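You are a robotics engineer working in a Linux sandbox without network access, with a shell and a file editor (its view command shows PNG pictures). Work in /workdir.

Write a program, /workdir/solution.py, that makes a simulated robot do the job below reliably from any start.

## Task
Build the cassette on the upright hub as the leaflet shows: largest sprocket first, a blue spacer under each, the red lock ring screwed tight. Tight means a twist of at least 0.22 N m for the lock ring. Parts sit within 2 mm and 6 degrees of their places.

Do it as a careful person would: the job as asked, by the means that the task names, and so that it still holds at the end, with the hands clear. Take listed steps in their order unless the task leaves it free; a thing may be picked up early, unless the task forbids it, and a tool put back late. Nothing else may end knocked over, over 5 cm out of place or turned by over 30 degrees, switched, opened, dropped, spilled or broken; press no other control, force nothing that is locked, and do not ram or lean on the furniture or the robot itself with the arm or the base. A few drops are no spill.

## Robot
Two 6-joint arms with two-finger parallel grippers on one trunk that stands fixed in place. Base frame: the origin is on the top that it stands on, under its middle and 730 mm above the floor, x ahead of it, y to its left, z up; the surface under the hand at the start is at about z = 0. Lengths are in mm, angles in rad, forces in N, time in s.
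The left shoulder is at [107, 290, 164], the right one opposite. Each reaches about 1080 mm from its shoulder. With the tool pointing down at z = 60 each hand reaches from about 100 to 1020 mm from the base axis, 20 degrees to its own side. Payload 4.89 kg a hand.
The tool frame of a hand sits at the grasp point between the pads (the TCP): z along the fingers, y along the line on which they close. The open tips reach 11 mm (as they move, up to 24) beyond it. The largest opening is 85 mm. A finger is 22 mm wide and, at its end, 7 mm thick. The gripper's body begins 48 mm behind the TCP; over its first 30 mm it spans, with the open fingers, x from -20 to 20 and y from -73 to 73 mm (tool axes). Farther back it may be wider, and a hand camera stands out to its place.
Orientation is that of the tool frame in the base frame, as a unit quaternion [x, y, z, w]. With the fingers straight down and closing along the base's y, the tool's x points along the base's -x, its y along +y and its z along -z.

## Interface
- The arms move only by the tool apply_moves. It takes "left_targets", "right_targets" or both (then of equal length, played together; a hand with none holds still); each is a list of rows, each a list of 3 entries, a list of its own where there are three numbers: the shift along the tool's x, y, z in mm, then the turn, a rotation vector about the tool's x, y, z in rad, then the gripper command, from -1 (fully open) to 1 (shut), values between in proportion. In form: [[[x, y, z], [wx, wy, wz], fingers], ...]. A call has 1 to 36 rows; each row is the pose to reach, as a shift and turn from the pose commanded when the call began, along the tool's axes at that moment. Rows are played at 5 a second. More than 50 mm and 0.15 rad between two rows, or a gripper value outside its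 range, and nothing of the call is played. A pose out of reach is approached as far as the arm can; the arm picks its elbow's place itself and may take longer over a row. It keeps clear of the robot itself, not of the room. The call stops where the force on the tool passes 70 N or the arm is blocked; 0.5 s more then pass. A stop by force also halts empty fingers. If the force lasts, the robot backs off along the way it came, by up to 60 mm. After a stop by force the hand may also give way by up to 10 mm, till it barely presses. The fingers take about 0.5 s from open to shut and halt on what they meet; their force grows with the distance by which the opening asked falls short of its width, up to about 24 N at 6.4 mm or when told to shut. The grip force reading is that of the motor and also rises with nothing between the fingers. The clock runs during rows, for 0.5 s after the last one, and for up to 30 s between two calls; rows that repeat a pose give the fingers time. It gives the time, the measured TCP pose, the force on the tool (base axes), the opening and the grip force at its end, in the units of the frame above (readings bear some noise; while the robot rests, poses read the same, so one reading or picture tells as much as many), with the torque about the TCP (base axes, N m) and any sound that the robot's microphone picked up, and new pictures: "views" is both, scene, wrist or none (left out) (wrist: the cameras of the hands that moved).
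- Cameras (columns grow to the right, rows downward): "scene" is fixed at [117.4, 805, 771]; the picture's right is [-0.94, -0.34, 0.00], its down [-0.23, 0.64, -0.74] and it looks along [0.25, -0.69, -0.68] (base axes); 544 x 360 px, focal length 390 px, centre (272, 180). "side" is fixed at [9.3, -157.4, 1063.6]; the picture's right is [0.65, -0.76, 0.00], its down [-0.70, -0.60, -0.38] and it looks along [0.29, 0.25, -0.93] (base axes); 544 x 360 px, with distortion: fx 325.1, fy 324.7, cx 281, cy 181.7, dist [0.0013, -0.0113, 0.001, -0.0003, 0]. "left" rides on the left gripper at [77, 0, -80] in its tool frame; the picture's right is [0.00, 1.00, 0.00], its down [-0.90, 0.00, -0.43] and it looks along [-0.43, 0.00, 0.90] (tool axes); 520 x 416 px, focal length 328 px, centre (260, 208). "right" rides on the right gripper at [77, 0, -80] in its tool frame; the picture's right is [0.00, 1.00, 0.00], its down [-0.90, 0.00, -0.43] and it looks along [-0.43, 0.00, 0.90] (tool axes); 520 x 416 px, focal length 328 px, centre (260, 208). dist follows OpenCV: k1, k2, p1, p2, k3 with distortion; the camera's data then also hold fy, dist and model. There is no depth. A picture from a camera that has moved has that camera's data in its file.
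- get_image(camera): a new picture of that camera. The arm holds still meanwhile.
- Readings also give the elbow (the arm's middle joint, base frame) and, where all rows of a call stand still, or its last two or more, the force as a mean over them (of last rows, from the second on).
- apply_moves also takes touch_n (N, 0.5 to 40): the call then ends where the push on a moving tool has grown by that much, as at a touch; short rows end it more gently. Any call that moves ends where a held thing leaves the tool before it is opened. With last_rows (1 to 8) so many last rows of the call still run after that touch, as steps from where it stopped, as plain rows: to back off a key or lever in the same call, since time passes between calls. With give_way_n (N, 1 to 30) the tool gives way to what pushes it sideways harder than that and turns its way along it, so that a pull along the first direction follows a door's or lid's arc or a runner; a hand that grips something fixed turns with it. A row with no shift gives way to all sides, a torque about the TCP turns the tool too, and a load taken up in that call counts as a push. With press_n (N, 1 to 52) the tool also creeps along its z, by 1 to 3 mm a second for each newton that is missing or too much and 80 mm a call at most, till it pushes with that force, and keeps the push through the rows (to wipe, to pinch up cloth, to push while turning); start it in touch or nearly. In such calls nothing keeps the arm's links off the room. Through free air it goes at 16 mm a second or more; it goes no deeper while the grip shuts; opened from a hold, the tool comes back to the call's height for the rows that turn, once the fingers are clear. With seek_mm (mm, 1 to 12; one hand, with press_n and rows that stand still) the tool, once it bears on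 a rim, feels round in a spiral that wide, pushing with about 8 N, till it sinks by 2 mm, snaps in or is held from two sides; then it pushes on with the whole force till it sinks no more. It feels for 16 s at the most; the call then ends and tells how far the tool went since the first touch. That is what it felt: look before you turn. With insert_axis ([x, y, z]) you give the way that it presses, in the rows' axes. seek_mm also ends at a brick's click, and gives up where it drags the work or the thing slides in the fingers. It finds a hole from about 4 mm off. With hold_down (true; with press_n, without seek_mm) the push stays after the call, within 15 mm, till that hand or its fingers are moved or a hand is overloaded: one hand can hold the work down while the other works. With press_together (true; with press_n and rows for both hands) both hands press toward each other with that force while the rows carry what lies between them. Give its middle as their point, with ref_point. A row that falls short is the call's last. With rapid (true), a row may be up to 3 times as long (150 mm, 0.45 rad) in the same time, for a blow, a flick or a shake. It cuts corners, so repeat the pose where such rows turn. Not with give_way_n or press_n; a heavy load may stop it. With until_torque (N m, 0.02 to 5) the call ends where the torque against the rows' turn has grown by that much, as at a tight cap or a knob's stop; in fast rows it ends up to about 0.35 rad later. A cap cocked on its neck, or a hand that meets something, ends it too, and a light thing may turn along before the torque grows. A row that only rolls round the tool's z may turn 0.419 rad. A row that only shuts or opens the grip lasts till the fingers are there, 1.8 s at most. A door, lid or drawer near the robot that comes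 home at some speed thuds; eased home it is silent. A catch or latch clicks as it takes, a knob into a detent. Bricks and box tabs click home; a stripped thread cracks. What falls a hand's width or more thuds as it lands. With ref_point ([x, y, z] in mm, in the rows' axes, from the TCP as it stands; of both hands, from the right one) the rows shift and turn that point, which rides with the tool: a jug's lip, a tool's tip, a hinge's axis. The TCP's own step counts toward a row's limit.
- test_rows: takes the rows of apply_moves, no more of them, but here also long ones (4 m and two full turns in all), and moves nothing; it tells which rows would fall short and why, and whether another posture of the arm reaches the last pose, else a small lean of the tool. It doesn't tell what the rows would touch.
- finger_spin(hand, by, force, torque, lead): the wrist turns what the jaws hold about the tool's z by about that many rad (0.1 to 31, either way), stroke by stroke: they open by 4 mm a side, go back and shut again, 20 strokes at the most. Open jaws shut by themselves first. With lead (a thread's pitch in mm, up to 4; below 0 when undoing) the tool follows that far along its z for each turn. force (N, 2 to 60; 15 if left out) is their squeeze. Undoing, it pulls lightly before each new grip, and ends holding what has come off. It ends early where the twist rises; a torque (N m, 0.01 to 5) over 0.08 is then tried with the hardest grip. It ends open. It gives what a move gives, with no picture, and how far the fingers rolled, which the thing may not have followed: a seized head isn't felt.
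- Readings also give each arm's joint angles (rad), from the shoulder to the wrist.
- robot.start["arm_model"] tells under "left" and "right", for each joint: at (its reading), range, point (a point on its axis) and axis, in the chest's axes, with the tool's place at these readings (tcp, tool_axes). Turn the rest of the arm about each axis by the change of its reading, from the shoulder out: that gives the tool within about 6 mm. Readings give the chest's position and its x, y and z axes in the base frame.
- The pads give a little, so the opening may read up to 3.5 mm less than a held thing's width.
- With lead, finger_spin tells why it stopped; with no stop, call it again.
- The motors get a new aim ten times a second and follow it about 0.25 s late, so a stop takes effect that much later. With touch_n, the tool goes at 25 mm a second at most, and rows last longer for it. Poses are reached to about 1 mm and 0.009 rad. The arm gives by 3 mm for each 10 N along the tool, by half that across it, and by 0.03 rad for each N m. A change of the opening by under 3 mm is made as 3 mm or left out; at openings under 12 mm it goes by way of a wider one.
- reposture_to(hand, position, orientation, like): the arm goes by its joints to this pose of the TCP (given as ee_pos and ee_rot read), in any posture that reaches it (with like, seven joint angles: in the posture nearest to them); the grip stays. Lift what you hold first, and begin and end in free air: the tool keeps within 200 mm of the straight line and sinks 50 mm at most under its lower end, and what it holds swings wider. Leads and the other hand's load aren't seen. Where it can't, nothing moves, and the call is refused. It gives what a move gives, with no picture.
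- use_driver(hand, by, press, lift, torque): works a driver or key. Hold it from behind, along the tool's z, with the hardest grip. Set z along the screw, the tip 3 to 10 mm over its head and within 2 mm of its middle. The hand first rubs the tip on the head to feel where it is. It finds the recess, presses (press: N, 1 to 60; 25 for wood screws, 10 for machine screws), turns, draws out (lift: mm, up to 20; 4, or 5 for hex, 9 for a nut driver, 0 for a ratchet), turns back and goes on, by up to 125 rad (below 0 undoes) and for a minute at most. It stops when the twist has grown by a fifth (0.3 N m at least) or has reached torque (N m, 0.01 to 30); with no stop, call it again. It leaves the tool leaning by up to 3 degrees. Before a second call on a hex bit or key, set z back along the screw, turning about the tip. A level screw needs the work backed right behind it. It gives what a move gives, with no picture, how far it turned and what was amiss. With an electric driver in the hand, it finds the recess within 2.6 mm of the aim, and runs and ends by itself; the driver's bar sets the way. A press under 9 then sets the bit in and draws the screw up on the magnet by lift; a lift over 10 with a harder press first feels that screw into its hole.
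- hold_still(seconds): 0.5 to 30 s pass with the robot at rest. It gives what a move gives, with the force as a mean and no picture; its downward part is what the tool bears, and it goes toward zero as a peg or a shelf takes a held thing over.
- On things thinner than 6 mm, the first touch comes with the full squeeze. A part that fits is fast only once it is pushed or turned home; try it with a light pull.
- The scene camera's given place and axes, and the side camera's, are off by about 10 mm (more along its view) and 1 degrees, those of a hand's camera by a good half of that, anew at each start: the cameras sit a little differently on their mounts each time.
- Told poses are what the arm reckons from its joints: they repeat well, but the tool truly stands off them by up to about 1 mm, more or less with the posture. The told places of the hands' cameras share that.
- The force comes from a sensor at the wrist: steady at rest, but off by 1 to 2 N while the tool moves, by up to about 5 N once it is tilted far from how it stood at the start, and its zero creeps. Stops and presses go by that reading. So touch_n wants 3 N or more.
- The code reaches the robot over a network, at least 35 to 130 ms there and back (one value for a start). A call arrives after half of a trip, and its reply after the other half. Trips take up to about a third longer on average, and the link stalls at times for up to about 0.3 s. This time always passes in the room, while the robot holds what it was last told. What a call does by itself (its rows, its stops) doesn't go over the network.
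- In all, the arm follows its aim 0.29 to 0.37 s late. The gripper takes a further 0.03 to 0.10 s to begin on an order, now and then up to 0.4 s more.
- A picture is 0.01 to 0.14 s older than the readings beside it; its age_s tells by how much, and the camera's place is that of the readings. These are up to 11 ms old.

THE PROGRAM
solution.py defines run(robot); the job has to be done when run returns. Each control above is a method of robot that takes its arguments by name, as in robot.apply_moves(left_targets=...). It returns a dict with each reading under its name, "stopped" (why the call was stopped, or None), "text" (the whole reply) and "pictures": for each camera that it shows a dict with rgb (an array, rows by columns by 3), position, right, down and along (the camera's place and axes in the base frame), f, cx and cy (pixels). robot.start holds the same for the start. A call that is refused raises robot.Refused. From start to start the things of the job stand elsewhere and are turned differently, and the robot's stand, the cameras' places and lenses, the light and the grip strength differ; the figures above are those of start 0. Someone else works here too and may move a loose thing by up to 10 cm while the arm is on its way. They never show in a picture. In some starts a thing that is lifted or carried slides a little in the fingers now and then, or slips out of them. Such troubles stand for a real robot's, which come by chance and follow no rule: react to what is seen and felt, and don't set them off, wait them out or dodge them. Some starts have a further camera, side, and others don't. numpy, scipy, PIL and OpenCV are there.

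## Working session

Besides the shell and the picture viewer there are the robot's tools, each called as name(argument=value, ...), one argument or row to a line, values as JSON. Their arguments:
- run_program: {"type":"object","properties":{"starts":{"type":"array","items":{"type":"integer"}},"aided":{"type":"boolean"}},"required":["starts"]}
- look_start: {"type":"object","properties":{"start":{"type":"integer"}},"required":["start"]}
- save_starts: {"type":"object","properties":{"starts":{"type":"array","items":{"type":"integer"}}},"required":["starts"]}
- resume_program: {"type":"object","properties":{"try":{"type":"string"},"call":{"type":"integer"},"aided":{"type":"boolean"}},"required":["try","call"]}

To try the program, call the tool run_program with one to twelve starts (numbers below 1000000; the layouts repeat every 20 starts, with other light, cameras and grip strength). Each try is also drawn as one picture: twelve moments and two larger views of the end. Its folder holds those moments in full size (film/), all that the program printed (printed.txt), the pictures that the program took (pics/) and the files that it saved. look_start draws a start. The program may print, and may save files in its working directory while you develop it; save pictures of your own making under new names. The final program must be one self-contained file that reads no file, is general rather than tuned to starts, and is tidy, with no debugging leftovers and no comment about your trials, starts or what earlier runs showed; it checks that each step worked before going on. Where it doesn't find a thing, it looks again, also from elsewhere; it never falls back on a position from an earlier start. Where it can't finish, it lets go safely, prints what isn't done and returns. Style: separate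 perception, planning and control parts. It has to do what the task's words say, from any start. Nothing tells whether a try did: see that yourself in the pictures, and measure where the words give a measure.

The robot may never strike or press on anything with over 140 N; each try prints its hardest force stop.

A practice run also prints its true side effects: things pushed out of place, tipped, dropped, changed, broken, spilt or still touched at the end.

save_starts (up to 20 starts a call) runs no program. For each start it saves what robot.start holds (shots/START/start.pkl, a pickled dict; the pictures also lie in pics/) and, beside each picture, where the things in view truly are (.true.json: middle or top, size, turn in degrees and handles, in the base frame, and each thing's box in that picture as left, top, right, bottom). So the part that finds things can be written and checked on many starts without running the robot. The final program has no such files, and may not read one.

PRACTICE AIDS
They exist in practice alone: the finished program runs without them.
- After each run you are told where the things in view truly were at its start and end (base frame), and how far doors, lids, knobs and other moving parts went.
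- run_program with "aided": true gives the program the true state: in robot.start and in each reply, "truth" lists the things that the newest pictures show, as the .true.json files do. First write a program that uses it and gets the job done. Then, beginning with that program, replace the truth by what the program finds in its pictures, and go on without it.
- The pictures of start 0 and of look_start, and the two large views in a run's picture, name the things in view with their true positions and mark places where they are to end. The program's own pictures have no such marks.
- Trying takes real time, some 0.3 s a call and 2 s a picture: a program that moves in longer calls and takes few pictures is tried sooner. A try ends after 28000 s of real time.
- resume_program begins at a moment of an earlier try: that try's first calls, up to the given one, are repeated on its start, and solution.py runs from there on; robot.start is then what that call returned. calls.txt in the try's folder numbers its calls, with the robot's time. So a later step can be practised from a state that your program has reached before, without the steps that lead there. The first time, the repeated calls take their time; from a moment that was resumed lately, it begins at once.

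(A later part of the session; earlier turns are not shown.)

View /workdir/tmp/scenes0.png

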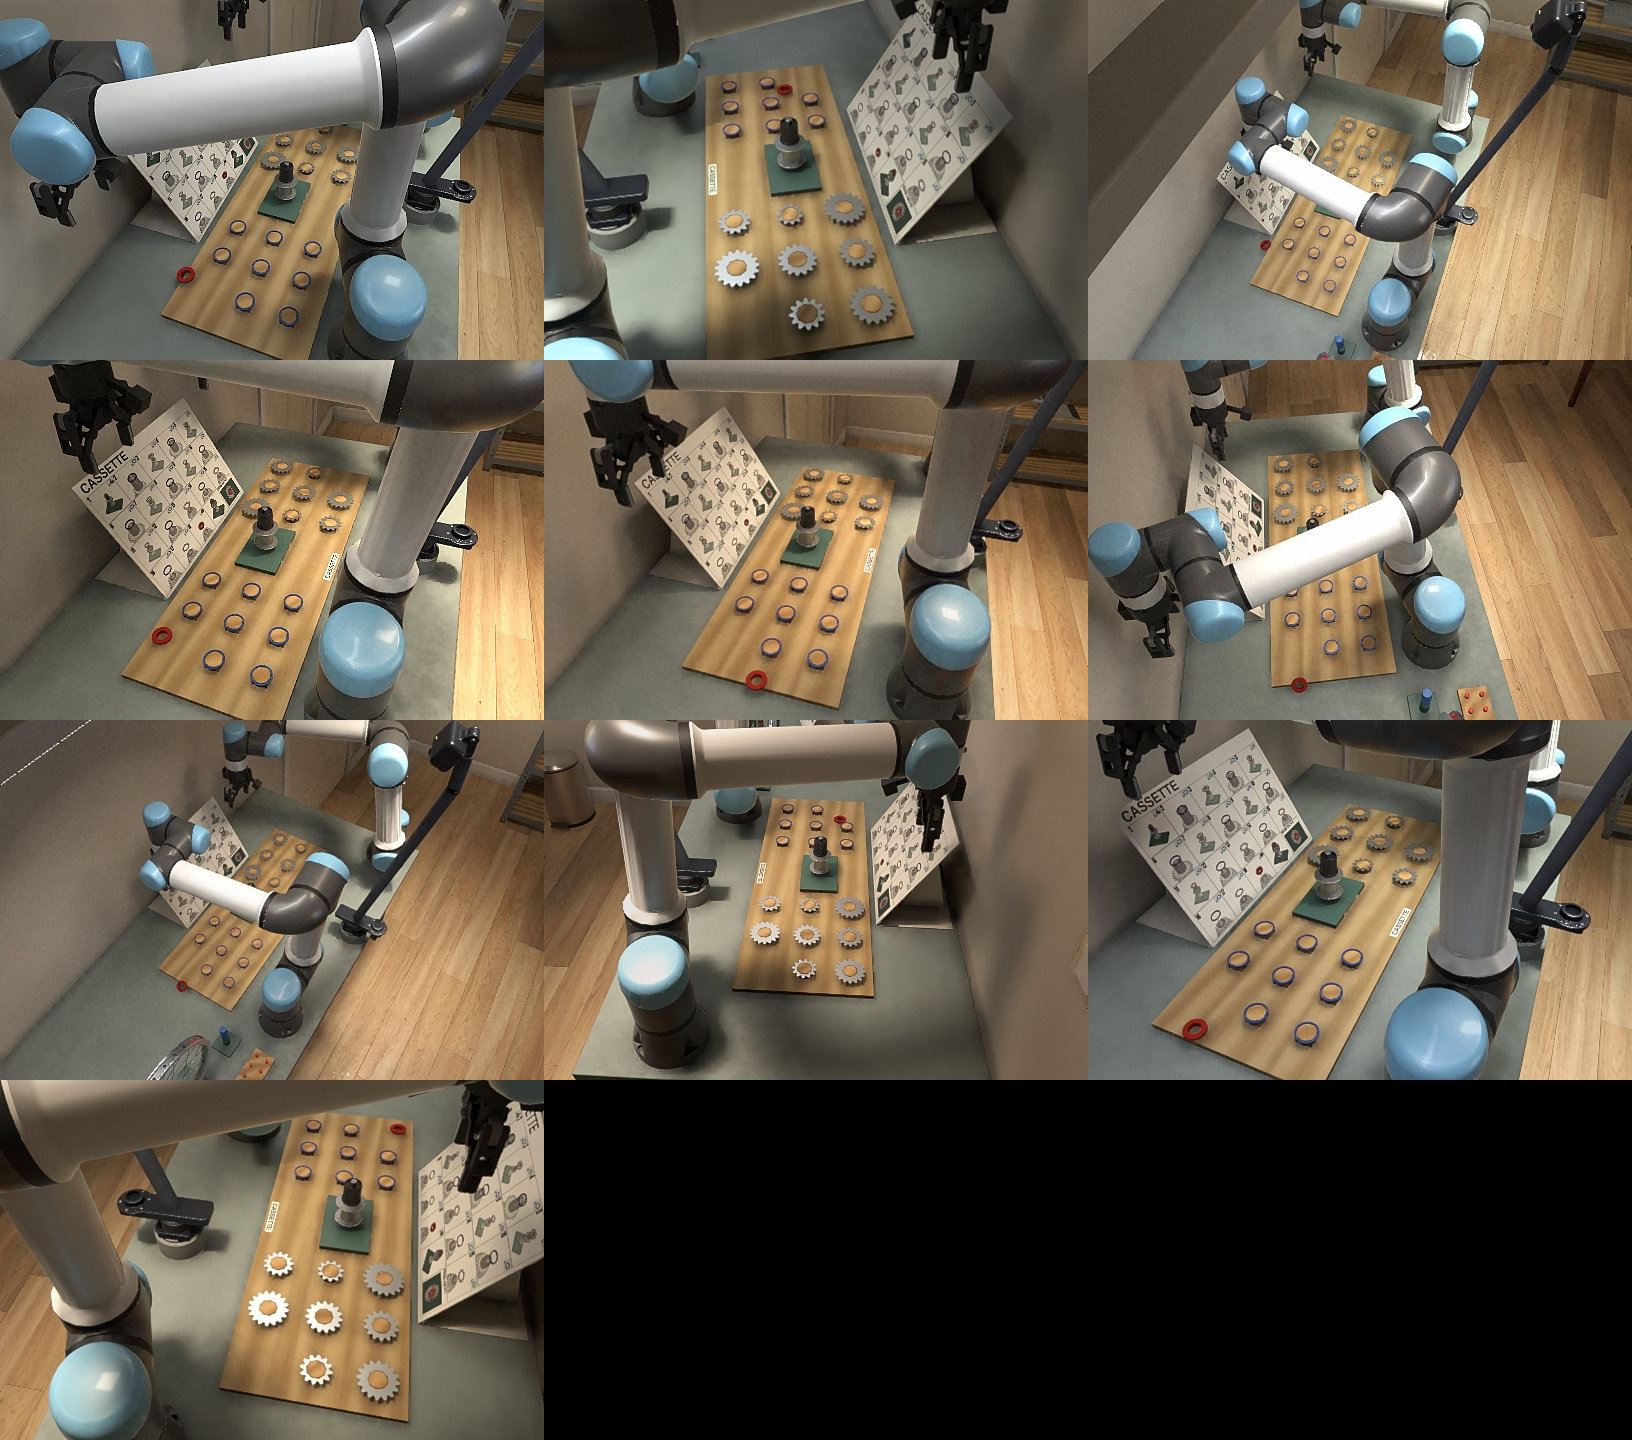

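View /workdir/tmp/scenes1.png

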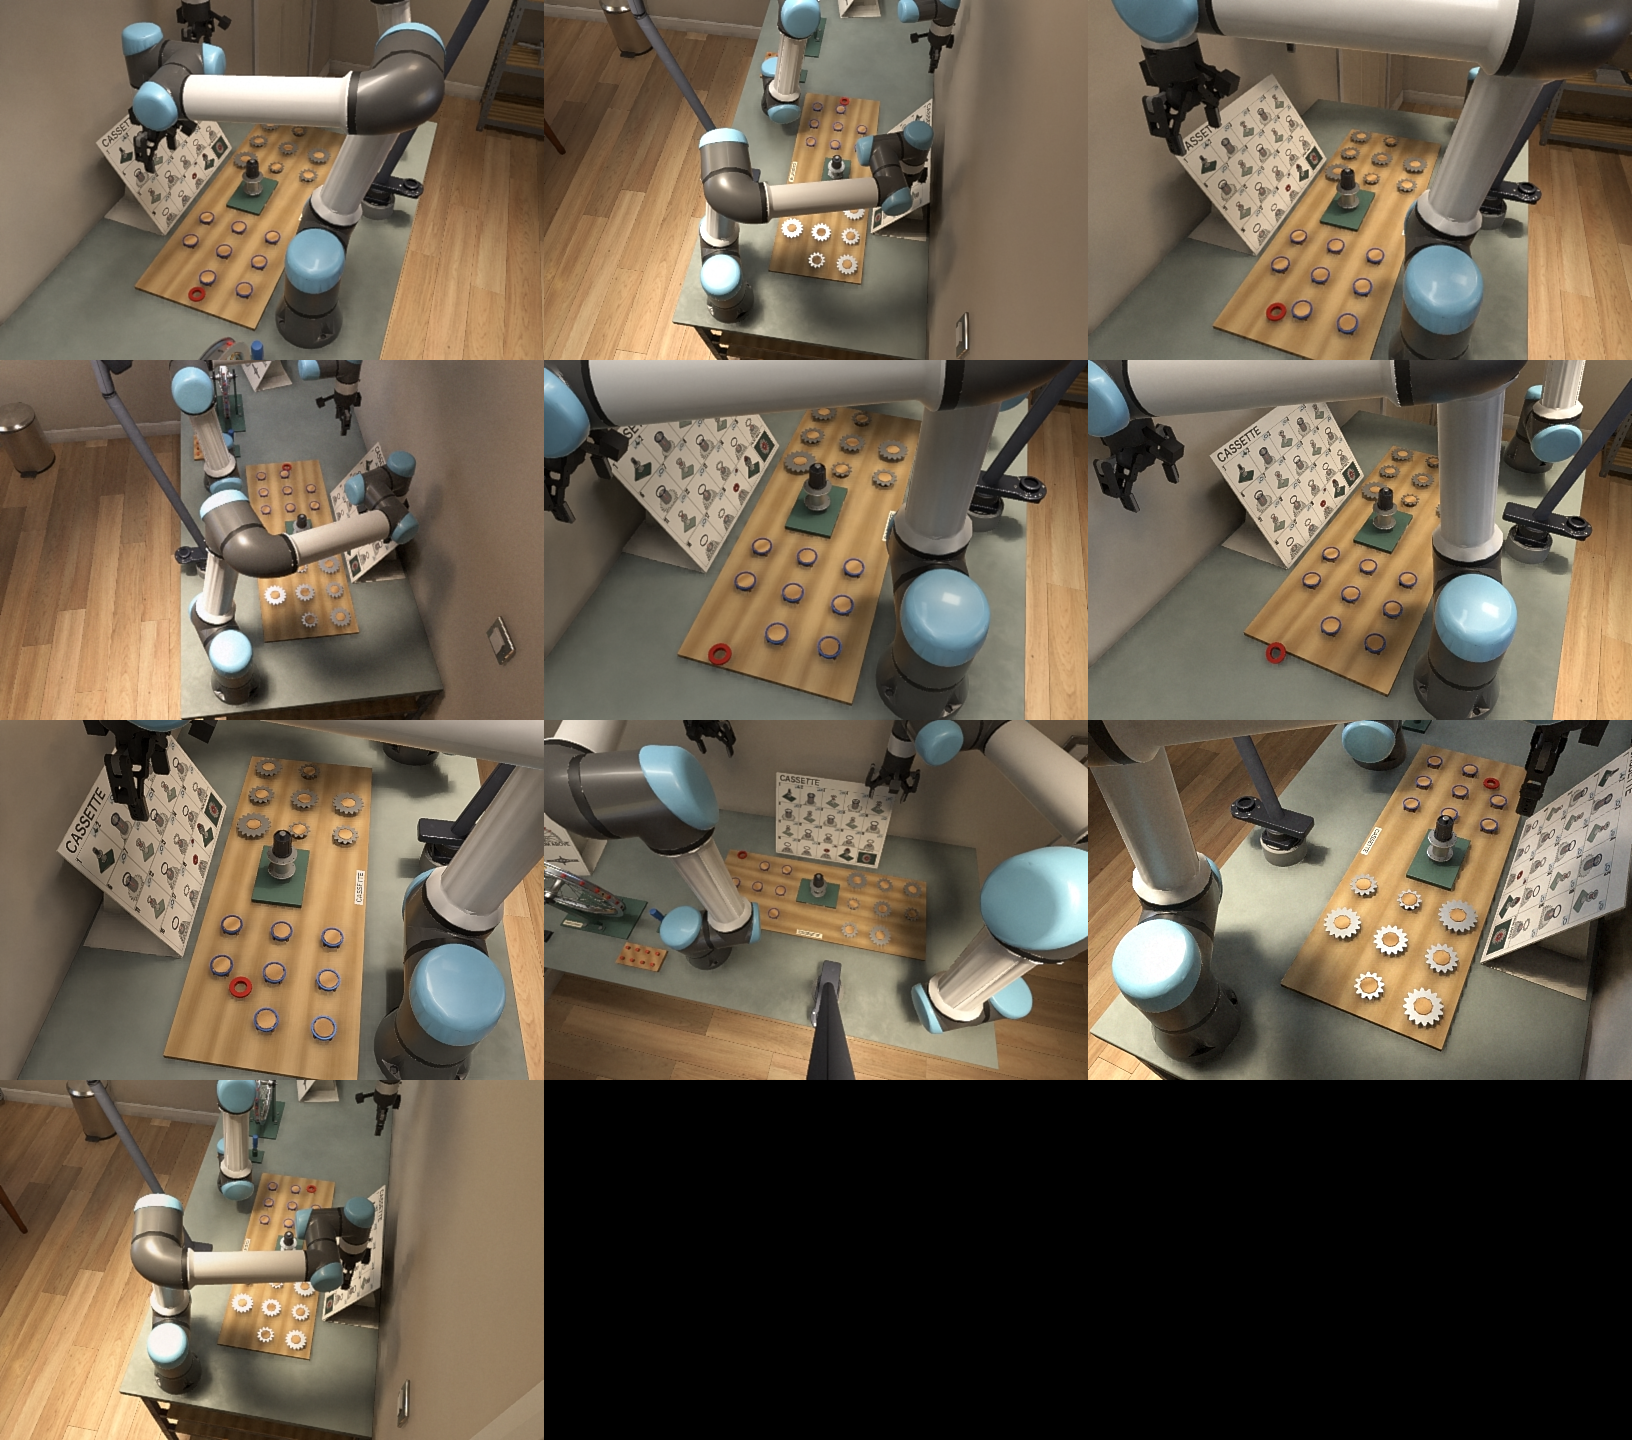

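```bash
cd /workdir && python3 - <<'E'
import json,glob
names=set()
for s in range(20):
  for f in glob.glob(f'shots/{s}/pics/*.true.json'):
    j=json.load(open(f))
    for t in j['things']:
        names.add(t['name'])
        if 'lock' in t['name']: print(s,f,t)
print(names, j.keys())
E
```

```text
5 shots/5/pics/000_side.true.json {'name': 'lock ring', 'centre': [401.0, 499.0, 15.0], 'size': [40.0, 40.0, 10.0], 'yaw': 137.0, 'tilt': 49, 'foot_top_z': [-9.0, 40.0], 'box': [263, 138, 277, 145]}
5 shots/5/pics/000_scene.true.json {'name': 'lock ring', 'centre': [401.0, 499.0, 15.0], 'size': [40.0, 40.0, 10.0], 'yaw': 137.0, 'tilt': 49, 'foot_top_z': [-9.0, 40.0], 'box': [203, 317, 220, 333]}
5 shots/5/pics/000_right.true.json {'name': 'lock ring', 'centre': [401.0, 499.0, 15.0], 'size': [40.0, 40.0, 10.0], 'yaw': 137.0, 'tilt': 49, 'foot_top_z': [-9.0, 40.0]}
5 shots/5/pics/000_left.true.json {'name': 'lock ring', 'centre': [401.0, 499.0, 15.0], 'size': [40.0, 40.0, 10.0], 'yaw': 137.0, 'tilt': 49, 'foot_top_z': [-9.0, 40.0]}
6 shots/6/pics/000_side.true.json {'name': 'lock ring', 'centre': [404.0, 506.0, 12.0], 'size': [40.0, 40.0, 10.0], 'yaw': 170.0, 'tilt': 31, 'foot_top_z': [-5.0, 28.0], 'box': [197, 306, 213, 323]}
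6 shots/6/pics/000_scene.true.json {'name': 'lock ring', 'centre': [404.0, 506.0, 12.0], 'size': [40.0, 40.0, 10.0], 'yaw': 170.0, 'tilt': 31, 'foot_top_z': [-5.0, 28.0], 'box': [176, 260, 187, 272]}
6 shots/6/pics/000_right.true.json {'name': 'lock ring', 'centre': [404.0, 506.0, 12.0], 'size': [40.0, 40.0, 10.0], 'yaw': 170.0, 'tilt': 31, 'foot_top_z': [-5.0, 28.0]}
6 shots/6/pics/000_left.true.json {'name': 'lock ring', 'centre': [404.0, 506.0, 12.0], 'size': [40.0, 40.0, 10.0], 'yaw': 170.0, 'tilt': 31, 'foot_top_z': [-5.0, 28.0], 'box': [429, 0, 459, 29]}
11 shots/11/pics/000_side.true.json {'name': 'lock ring', 'centre': [325.0, 464.0, 17.0], 'size': [40.0, 40.0, 10.0], 'yaw': 96.0, 'tilt': 0, 'foot_top_z': [12.0, 23.0]}
11 shots/11/pics/000_scene.true.json {'name': 'lock ring', 'centre': [325.0, 464.0, 17.0], 'size': [40.0, 40.0, 10.0], 'yaw': 96.0, 'tilt': 0, 'foot_top_z': [12.0, 23.0], 'box': [296, 97, 306, 105]}
11 shots/11/pics/000_right.true.json {'name': 'lock ring', 'centre': [325.0, 464.0, 17.0], 'size': [40.0, 40.0, 10.0], 'yaw': 96.0, 'tilt': 0, 'foot_top_z': [12.0, 23.0]}
11 shots/11/pics/000_left.true.json {'name': 'lock ring', 'centre': [325.0, 464.0, 17.0], 'size': [40.0, 40.0, 10.0], 'yaw': 96.0, 'tilt': 0, 'foot_top_z': [12.0, 23.0]}
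19 shots/19/pics/000_side.true.json {'name': 'lock ring', 'centre': [378.0, 432.0, 17.0], 'size': [40.0, 40.0, 10.0], 'yaw': -21.0, 'tilt': 0, 'foot_top_z': [12.0, 23.0], 'box': [193, 285, 217, 303]}
19 shots/19/pics/000_scene.true.json {'name': 'lock ring', 'centre': [378.0, 432.0, 17.0], 'size': [40.0, 40.0, 10.0], 'yaw': -21.0, 'tilt': 0, 'foot_top_z': [12.0, 23.0], 'box': [307, 105, 316, 113]}
19 shots/19/pics/000_right.true.json {'name': 'lock ring', 'centre': [378.0, 432.0, 17.0], 'size': [40.0, 40.0, 10.0], 'yaw': -21.0, 'tilt': 0, 'foot_top_z': [12.0, 23.0]}
19 shots/19/pics/000_left.true.json {'name': 'lock ring', 'centre': [378.0, 432.0, 17.0], 'size': [40.0, 40.0, 10.0], 'yaw': -21.0, 'tilt': 0, 'foot_top_z': [12.0, 23.0]}
{'eleven tooth sprocket', 'fourteen tooth sprocket', 'eighteen tooth sprocket', 'seventeen tooth sprocket', 'twelve tooth sprocket', 'fifteen tooth sprocket', 'cassette spacer', 'thirteen tooth sprocket', 'lock ring', 'sixteen tooth sprocket'} dict_keys(['time_s', 'things'])
```

```bash
cd /workdir && cat > tmp/lib0.py <<'E'
import numpy as np, pickle, cv2
from scipy.spatial.transform import Rotation as Rot
DOWN=np.diag([-1.,1,-1])
def Rz(a): return Rot.from_rotvec([0,0,a]).as_matrix()
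def Ry(a): return Rot.from_rotvec([0,a,0]).as_matrix()
def Rx(a): return Rot.from_rotvec([a,0,0]).as_matrix()
class B:
    def __init__(s,robot):
        s.r=robot; s.last=robot.start; s.g={'left':-1.,'right':-1.}; s.n=0
    def pose(s,h):
        return np.array(s.last[h+'_ee_pos'],float), Rot.from_quat(s.last[h+'_ee_rot']).as_matrix()
    def go(s,h,p=None,R=None,g=None,step=40,astep=0.12,hold=0,show=False,**kw):
        p0,R0=s.pose(h)
        p=p0 if p is None else np.array(p,float); R=R0 if R is None else R
        if g is not None: s.g[h]=g
        d=R0.T@(p-p0); w=Rot.from_matrix(R0.T@R).as_rotvec()
        n=int(max(1,np.ceil(np.linalg.norm(d)/step),np.ceil(np.linalg.norm(w)/astep)))
        n=min(n,36-hold)
        rows=[[list(d*(i+1)/n),list(w*(i+1)/n),s.g[h]] for i in range(n)]
        rows+=[rows[-1]]*hold
        s.last=s.r.apply_moves(**{h+'_targets':rows},**{'views':'none',**kw})
        if s.last['stopped'] or show: s.rep(h)
        return s.last
    def rep(s,h,tag=''):
        L=s.last
        print(tag,'t',L['clock'],h,L[h+'_ee_pos'],'rv',np.round(np.degrees(Rot.from_matrix(s.pose(h)[1]@DOWN.T).as_rotvec()),2),'F',L[h+'_force'],'T',L[h+'_wrist_torque'],'w',L[h+'_grip_width'],L[h+'_finger_force'],'stopped',L['stopped'], {k:v for k,v in L.items() if not k.startswith(('left','right','chest','text','pictures','clock','stopped','arm_model','truth'))})
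    def pic(s,cam,name=None):
        r=s.r.get_image(camera=cam)
        p=r['pictures'][cam]
        s.n+=1
        name=name or f'{s.n:03d}'
        pickle.dump({'pic':p,'read':{k:v for k,v in s.last.items() if k!='pictures'},'truth':r.get('truth')},open(f'v_{name}.pkl','wb'))
        return r
E
cat tmp/lib0.py > solution.py; cat >> solution.py <<'E'
def run(robot):
    b=B(robot)
    b.go('left',[400,380,330],DOWN,show=True)
    b.go('right',[380,-150,330],DOWN,show=True)
    r=b.pic('right'); print(r.keys(), r['text'])
    b.pic('left')
    b.go('left',[350,380,230],Ry(0.443)@DOWN,show=True); b.pic('left')
    b.go('right',[350,-145,230],Ry(0.443)@DOWN,show=True); b.pic('right')
    b.go('right',[350,-100,250],DOWN,show=True)
    # leaflet
    for y in (0,100,200):
      for z in (200,130):
        b.go('right',[400,y,z+20],Ry(-0.5)@DOWN,show=True); b.pic('right')
    b.go('right',[330,100,200],DOWN,show=True); b.pic('right')
    b.go('right',[330,100,140],DOWN,show=True); b.pic('right')
    b.go('right',[330,100,150],Ry(0.443)@DOWN,show=True); b.pic('right')
    b.pic('scene');b.pic('side')
    b.go('right',[330,-145,150],DOWN,show=True)
    b.go('right',[315,-145,70],DOWN,show=True); b.pic('right')
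    b.go('right',[315,-145,70],Ry(0.443)@DOWN,show=True); b.pic('right')
    b.go('right',[417,-40,70],DOWN,show=True); b.pic('right')
    b.go('left',[315,325,70],DOWN,show=True); b.pic('left')
    b.go('left',[450,400,70],DOWN,show=True); b.pic('left')
E
```

```text
(no output)
```

run_program(
  starts=[0],
  aided=true,
)

```text
start 0: the program ran to its end; ended at 33 s after 40 calls; force stops 0; side effects: none; picture: runs/003_start0/film.png
truly, at the start (base frame, mm): cassette spacer middle [220.0, 235.0, 26.0], turned -90.0 degrees; eighteen tooth sprocket middle [417.0, -40.0, 25.0], turned -90.0 degrees; cassette spacer middle [220.0, 325.0, 26.0], turned -90.0 degrees; seventeen tooth sprocket middle [213.0, -145.0, 25.0], turned -73.0 degrees; cassette spacer middle [220.0, 415.0, 26.0], turned -90.0 degrees; sixteen tooth sprocket middle [417.0, -250.0, 25.0], turned -56.0 degrees; cassette spacer middle [315.0, 235.0, 26.0], turned -90.0 degrees; fifteen tooth sprocket middle [315.0, -145.0, 25.0], turned -39.0 degrees; cassette spacer middle [315.0, 325.0, 26.0], turned -90.0 degrees; fourteen tooth sprocket middle [417.0, -145.0, 25.0], turned -22.0 degrees; cassette spacer middle [315.0, 415.0, 26.0], turned -90.0 degrees; thirteen tooth sprocket middle [213.0, -40.0, 25.0], turned -5.0 degrees; cassette spacer middle [410.0, 235.0, 26.0], turned -90.0 degrees; twelve tooth sprocket middle [315.0, -250.0, 25.0], turned 12.0 degrees; cassette spacer middle [410.0, 325.0, 26.0], turned -90.0 degrees; eleven tooth sprocket middle [315.0, -40.0, 25.0], turned 29.0 degrees
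truly, at the end (base frame, mm): cassette spacer middle [220.0, 235.0, 26.0], turned -90.0 degrees; eighteen tooth sprocket middle [400.0, -1.0, 44.0], turned 155.0 degrees; cassette spacer middle [220.0, 325.0, 26.0], turned -90.0 degrees; seventeen tooth sprocket middle [213.0, -145.0, 25.0], turned -73.0 degrees; cassette spacer middle [220.0, 415.0, 26.0], turned -90.0 degrees; sixteen tooth sprocket middle [417.0, -250.0, 25.0], turned -56.0 degrees; cassette spacer middle [315.0, 235.0, 26.0], turned -90.0 degrees; fifteen tooth sprocket middle [315.0, -145.0, 25.0], turned -39.0 degrees; cassette spacer middle [315.0, 325.0, 26.0], turned -90.0 degrees; fourteen tooth sprocket middle [417.0, -145.0, 25.0], turned -22.0 degrees; cassette spacer middle [315.0, 415.0, 26.0], turned -90.0 degrees; thirteen tooth sprocket middle [213.0, -40.0, 25.0], turned -5.0 degrees; twelve tooth sprocket middle [315.0, -250.0, 25.0], turned 12.0 degrees; cassette spacer middle [410.0, 325.0, 26.0], turned -90.0 degrees; eleven tooth sprocket middle [315.0, -40.0, 25.0], turned 29.0 degrees; lock ring middle [464.0, 398.0, 17.0], turned 154.0 degrees
d None {}
 t 3.8 right [379.7, -149.7, 329.3] rv [ 0.   -0.11  0.  ] F [0.3, 0.6, 0.1] T [-0.1, 0.05, -0.01] w 85.3 0.1 stopped None {}
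dict_keys(['stopped', 'text', 'taken', 'truth', 'pictures']) taken
 t 5.5 left [350.1, 379.9, 231.1] rv [ 0.   25.65  0.12] F [-1.1, 0.4, 1.8] T [-0.04, -0.23, 0.04] w 85.3 0.1 stopped None {}
 t 7.2 right [349.9, -145.3, 230.6] rv [ 0.   25.18  0.  ] F [-1.1, -0.1, -0.8] T [0.02, -0.13, -0.04] w 85.3 0.1 stopped None {}
 t 8.8 right [349.9, -99.7, 250.4] rv [0.   0.23 0.  ] F [0.2, -0.2, 0.0] T [0.04, 0.0, -0.03] w 85.3 0.0 stopped None {}
 t 10.5 right [400.3, -0.3, 219.5] rv [ -0.12 -28.6   -0.23] F [0.6, 0.0, -0.2] T [-0.04, 0.07, -0.01] w 85.3 0.0 stopped None {}
 t 11.7 right [399.9, 0.1, 149.8] rv [  0.12 -28.71   0.23] F [0.7, 0.3, 0.0] T [-0.09, 0.12, -0.02] w 85.3 0.1 stopped None {}
 t 13.3 right [399.6, 100.1, 219.6] rv [  0.   -28.71   0.23] F [1.0, -0.2, -0.1] T [-0.02, 0.14, -0.01] w 85.3 0.0 stopped None {}
 t 14.6 right [400.2, 99.9, 150.6] rv [  0.   -28.71  -0.23] F [1.4, -0.1, 0.4] T [-0.01, 0.24, 0.01] w 85.3 0.0 stopped None {}
 t 16.2 right [400.2, 200.3, 219.6] rv [ -0.12 -28.71  -0.23] F [1.3, 0.0, 0.9] T [-0.04, 0.25, -0.03] w 85.3 0.0 stopped None {}
 t 17.4 right [399.2, 199.9, 150.4] rv [  0.12 -28.71   0.23] F [0.6, 0.0, 0.2] T [-0.03, 0.13, -0.02] w 85.3 0.0 stopped None {}
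 t 19.2 right [330.7, 100.1, 200.8] rv [0.   0.   0.11] F [0.4, 0.2, 0.2] T [-0.02, 0.05, -0.02] w 85.3 0.1 stopped None {}
 t 20.4 right [329.7, 99.7, 139.2] rv [-0.11  0.23  0.11] F [-0.1, 0.4, 1.1] T [-0.05, -0.03, -0.01] w 85.3 0.0 stopped None {}
 t 22.1 right [329.8, 99.9, 150.2] rv [ 0.35 25.18 -0.12] F [-1.1, 0.3, -0.8] T [-0.02, -0.13, 0.0] w 85.3 0.1 stopped None {}
 t 24.4 right [329.8, -144.2, 150.1] rv [ 0.11  0.11 -0.11] F [-0.1, 0.2, -0.2] T [-0.03, -0.01, -0.02] w 85.3 0.0 stopped None {}
 t 25.8 right [315.1, -146.0, 70.9] rv [-0.11  0.11  0.  ] F [0.1, 0.2, 0.5] T [-0.03, -0.01, -0.01] w 85.3 0.0 stopped None {}
 t 27.4 right [315.2, -145.3, 70.6] rv [-0.23 25.29  0.12] F [-1.5, -0.1, -0.4] T [0.04, -0.22, -0.04] w 85.3 0.0 stopped None {}
 t 29.0 right [417.1, -40.0, 68.9] rv [-0.23  0.34 -0.46] F [0.3, 0.0, -0.1] T [0.01, 0.01, -0.01] w 85.3 0.0 stopped None {}
 t 30.8 left [315.4, 324.5, 69.5] rv [ 0.11  0.   -0.23] F [0.5, 0.3, 0.0] T [-0.05, 0.07, 0.0] w 85.3 0.0 stopped None {}
 t 32.4 left [450.0, 400.1, 69.8] rv [ 0.    0.11 -0.23] F [0.1, 0.0, 0.0] T [-0.01, 0.01, 0.0] w 85.3 0.0 stopped None {}
```

View /workdir/runs/003_start0/film.png

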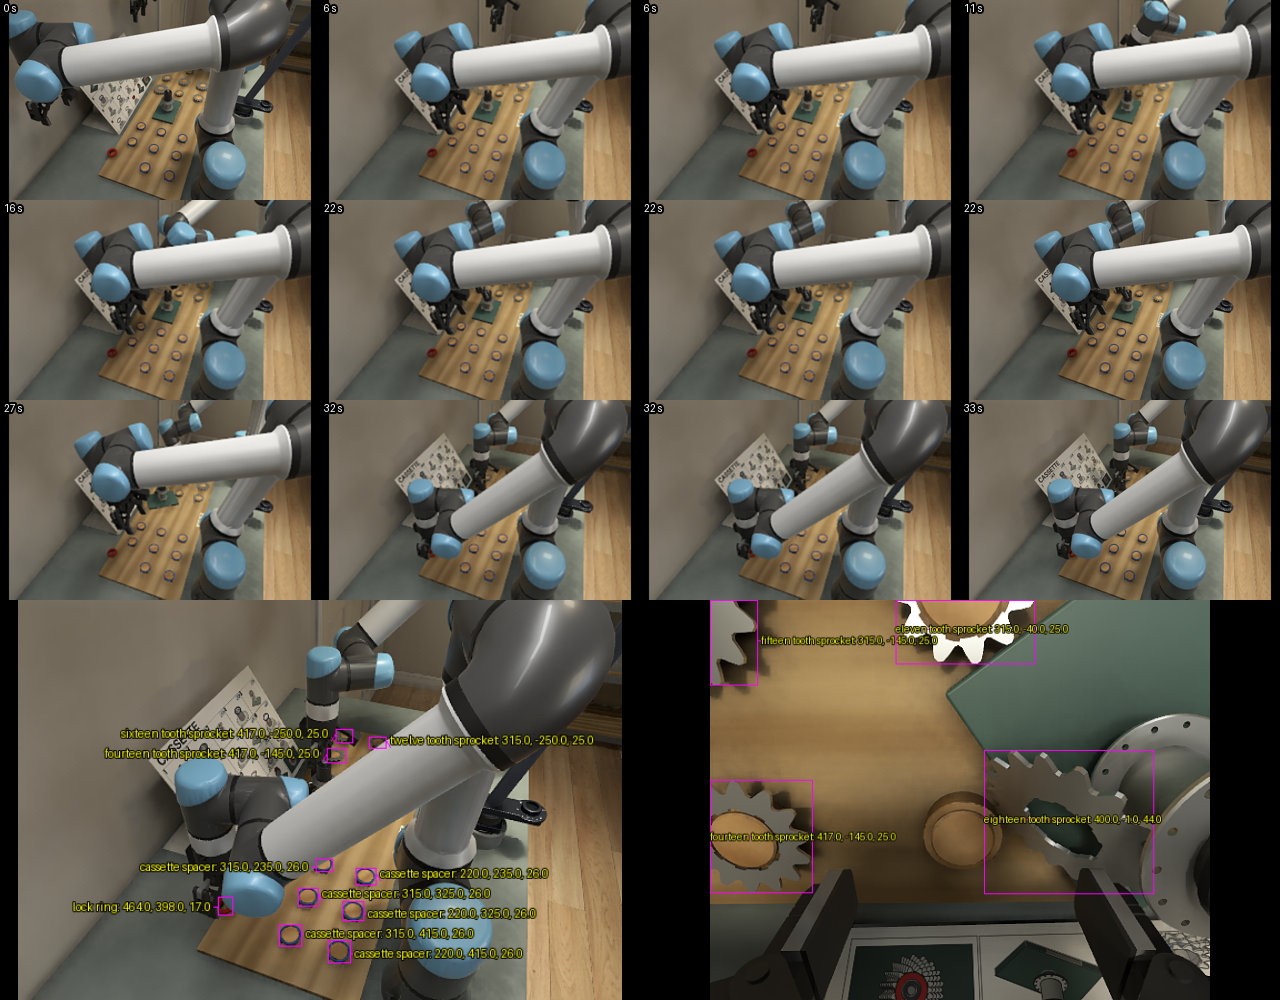

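```bash
cd /workdir && ls runs/003_start0 runs/003_start0/* && cat runs/003_start0/calls.txt | cut -c1-200 && cat runs/003_start0/printed.txt | head -5
```

```text
runs/003_start0/calls.txt
runs/003_start0/film.png
runs/003_start0/printed.txt
runs/003_start0/solution.py
runs/003_start0/v_001.pkl
runs/003_start0/v_002.pkl
runs/003_start0/v_003.pkl
runs/003_start0/v_004.pkl
runs/003_start0/v_005.pkl
runs/003_start0/v_006.pkl
runs/003_start0/v_007.pkl
runs/003_start0/v_008.pkl
runs/003_start0/v_009.pkl
runs/003_start0/v_010.pkl
runs/003_start0/v_011.pkl
runs/003_start0/v_012.pkl
runs/003_start0/v_013.pkl
runs/003_start0/v_014.pkl
runs/003_start0/v_015.pkl
runs/003_start0/v_016.pkl
runs/003_start0/v_017.pkl
runs/003_start0/v_018.pkl
runs/003_start0/v_019.pkl
runs/003_start0/v_020.pkl

runs/003_start0:
calls.txt
film
film.png
pics
printed.txt
solution.py
v_001.pkl
v_002.pkl
v_003.pkl
v_004.pkl
v_005.pkl
v_006.pkl
v_007.pkl
v_008.pkl
v_009.pkl
v_010.pkl
v_011.pkl
v_012.pkl
v_013.pkl
v_014.pkl
v_015.pkl
v_016.pkl
v_017.pkl
v_018.pkl
v_019.pkl
v_020.pkl

runs/003_start0/film:
00_0s.png
01_6s.png
02_6s.png
03_11s.png
04_16s.png
05_22s.png
06_22s.png
07_22s.png
08_27s.png
09_32s.png
10_32s.png
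11_33s.png

runs/003_start0/pics:
000_left.json
000_left.png
000_right.json
000_right.png
000_scene.json
000_scene.png
000_side.json
000_side.png
003_right.json
003_right.png
004_left.json
004_left.png
007_left.json
007_left.png
009_right.json
009_right.png
012_right.json
012_right.png
015_right.json
015_right.png
017_right.json
017_right.png
019_right.json
019_right.png
022_right.json
022_right.png
024_right.json
024_right.png
026_right.json
026_right.png
028_right.json
028_right.png
031_right.json
031_right.png
032_scene.json
032_scene.png
033_side.json
033_side.png
036_right.json
036_right.png
039_right.json
039_right.png
041_right.json
041_right.png
043_left.json
043_left.png
046_left.json
046_left.png
1 2.1 s apply_moves
2 3.8 s apply_moves
3 3.9 s get_image
4 4.0 s get_image
5 5.5 s apply_moves
6 5.6 s get_image
7 7.2 s apply_moves
8 7.2 s get_image
9 8.8 s apply_moves
10 10.5 s apply_moves
11 10.6 s get_image
12 11.7 s apply_moves
13 11.8 s get_image
14 13.3 s apply_moves
15 13.4 s get_image
16 14.6 s apply_moves
17 14.6 s get_image
18 16.2 s apply_moves
19 16.2 s get_image
20 17.4 s apply_moves
21 17.5 s get_image
22 19.2 s apply_moves
23 19.3 s get_image
24 20.4 s apply_moves
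25 20.5 s get_image
26 22.1 s apply_moves
27 22.1 s get_image
28 22.2 s get_image
29 22.3 s get_image
30 24.4 s apply_moves
31 25.8 s apply_moves
32 25.8 s get_image
33 27.4 s apply_moves
34 27.4 s get_image
35 29.0 s apply_moves
36 29.1 s get_image
37 30.8 s apply_moves
38 30.9 s get_image
39 32.4 s apply_moves
40 32.5 s get_image
 t 2.1 left [399.6, 380.2, 330.1] rv [0. 0. 0.] F [0.2, 0.7, -0.1] T [-0.09, 0.02, 0.02] w 85.3 0.0 stopped None {}
 t 3.8 right [379.7, -149.7, 329.3] rv [ 0.   -0.11  0.  ] F [0.3, 0.6, 0.1] T [-0.1, 0.05, -0.01] w 85.3 0.1 stopped None {}
dict_keys(['stopped', 'text', 'taken', 'truth', 'pictures']) taken
 t 5.5 left [350.1, 379.9, 231.1] rv [ 0.   25.65  0.12] F [-1.1, 0.4, 1.8] T [-0.04, -0.23, 0.04] w 85.3 0.1 stopped None {}
 t 7.2 right [349.9, -145.3, 230.6] rv [ 0.   25.18  0.  ] F [-1.1, -0.1, -0.8] T [0.02, -0.13, -0.04] w 85.3 0.1 stopped None {}
```

```bash
cd /workdir && cat > tmp/mont.py <<'E'
import sys,cv2,numpy as np,os
out=sys.argv[1]; cols=int(sys.argv[2]); sc=float(sys.argv[3]); fs=sys.argv[4:]
ims=[]
for f in fs:
    im=cv2.imread(f)
    im=cv2.resize(im,None,fx=sc,fy=sc,interpolation=cv2.INTER_CUBIC if sc>1 else cv2.INTER_AREA)
    cv2.putText(im,os.path.basename(f),(3,14),0,0.5,(0,255,255),1)
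    ims.append(im)
H=max(i.shape[0] for i in ims);W=max(i.shape[1] for i in ims)
ims=[cv2.copyMakeBorder(i,0,H-i.shape[0],0,W-i.shape[1],0) for i in ims]
while len(ims)%cols: ims.append(np.zeros_like(ims[0]))
cv2.imwrite(out,np.vstack([np.hstack(ims[i:i+cols]) for i in range(0,len(ims),cols)]))
E
P=runs/003_start0/pics; python3 tmp/mont.py tmp/a.png 3 1 $P/003_right.png $P/004_left.png $P/007_left.png $P/009_right.png $P/026_right.png $P/028_right.png $P/031_right.png $P/032_scene.png $P/033_side.png;  python3 tmp/mont.py tmp/b.png 3 1 $P/036_right.png $P/039_right.png $P/041_right.png $P/043_left.png $P/046_left.png; python3 tmp/mont.py tmp/c.png 3 1 $P/012_right.png $P/017_right.png $P/022_right.png $P/015_right.png $P/019_right.png $P/024_right.png
```

```text
(no output)
```

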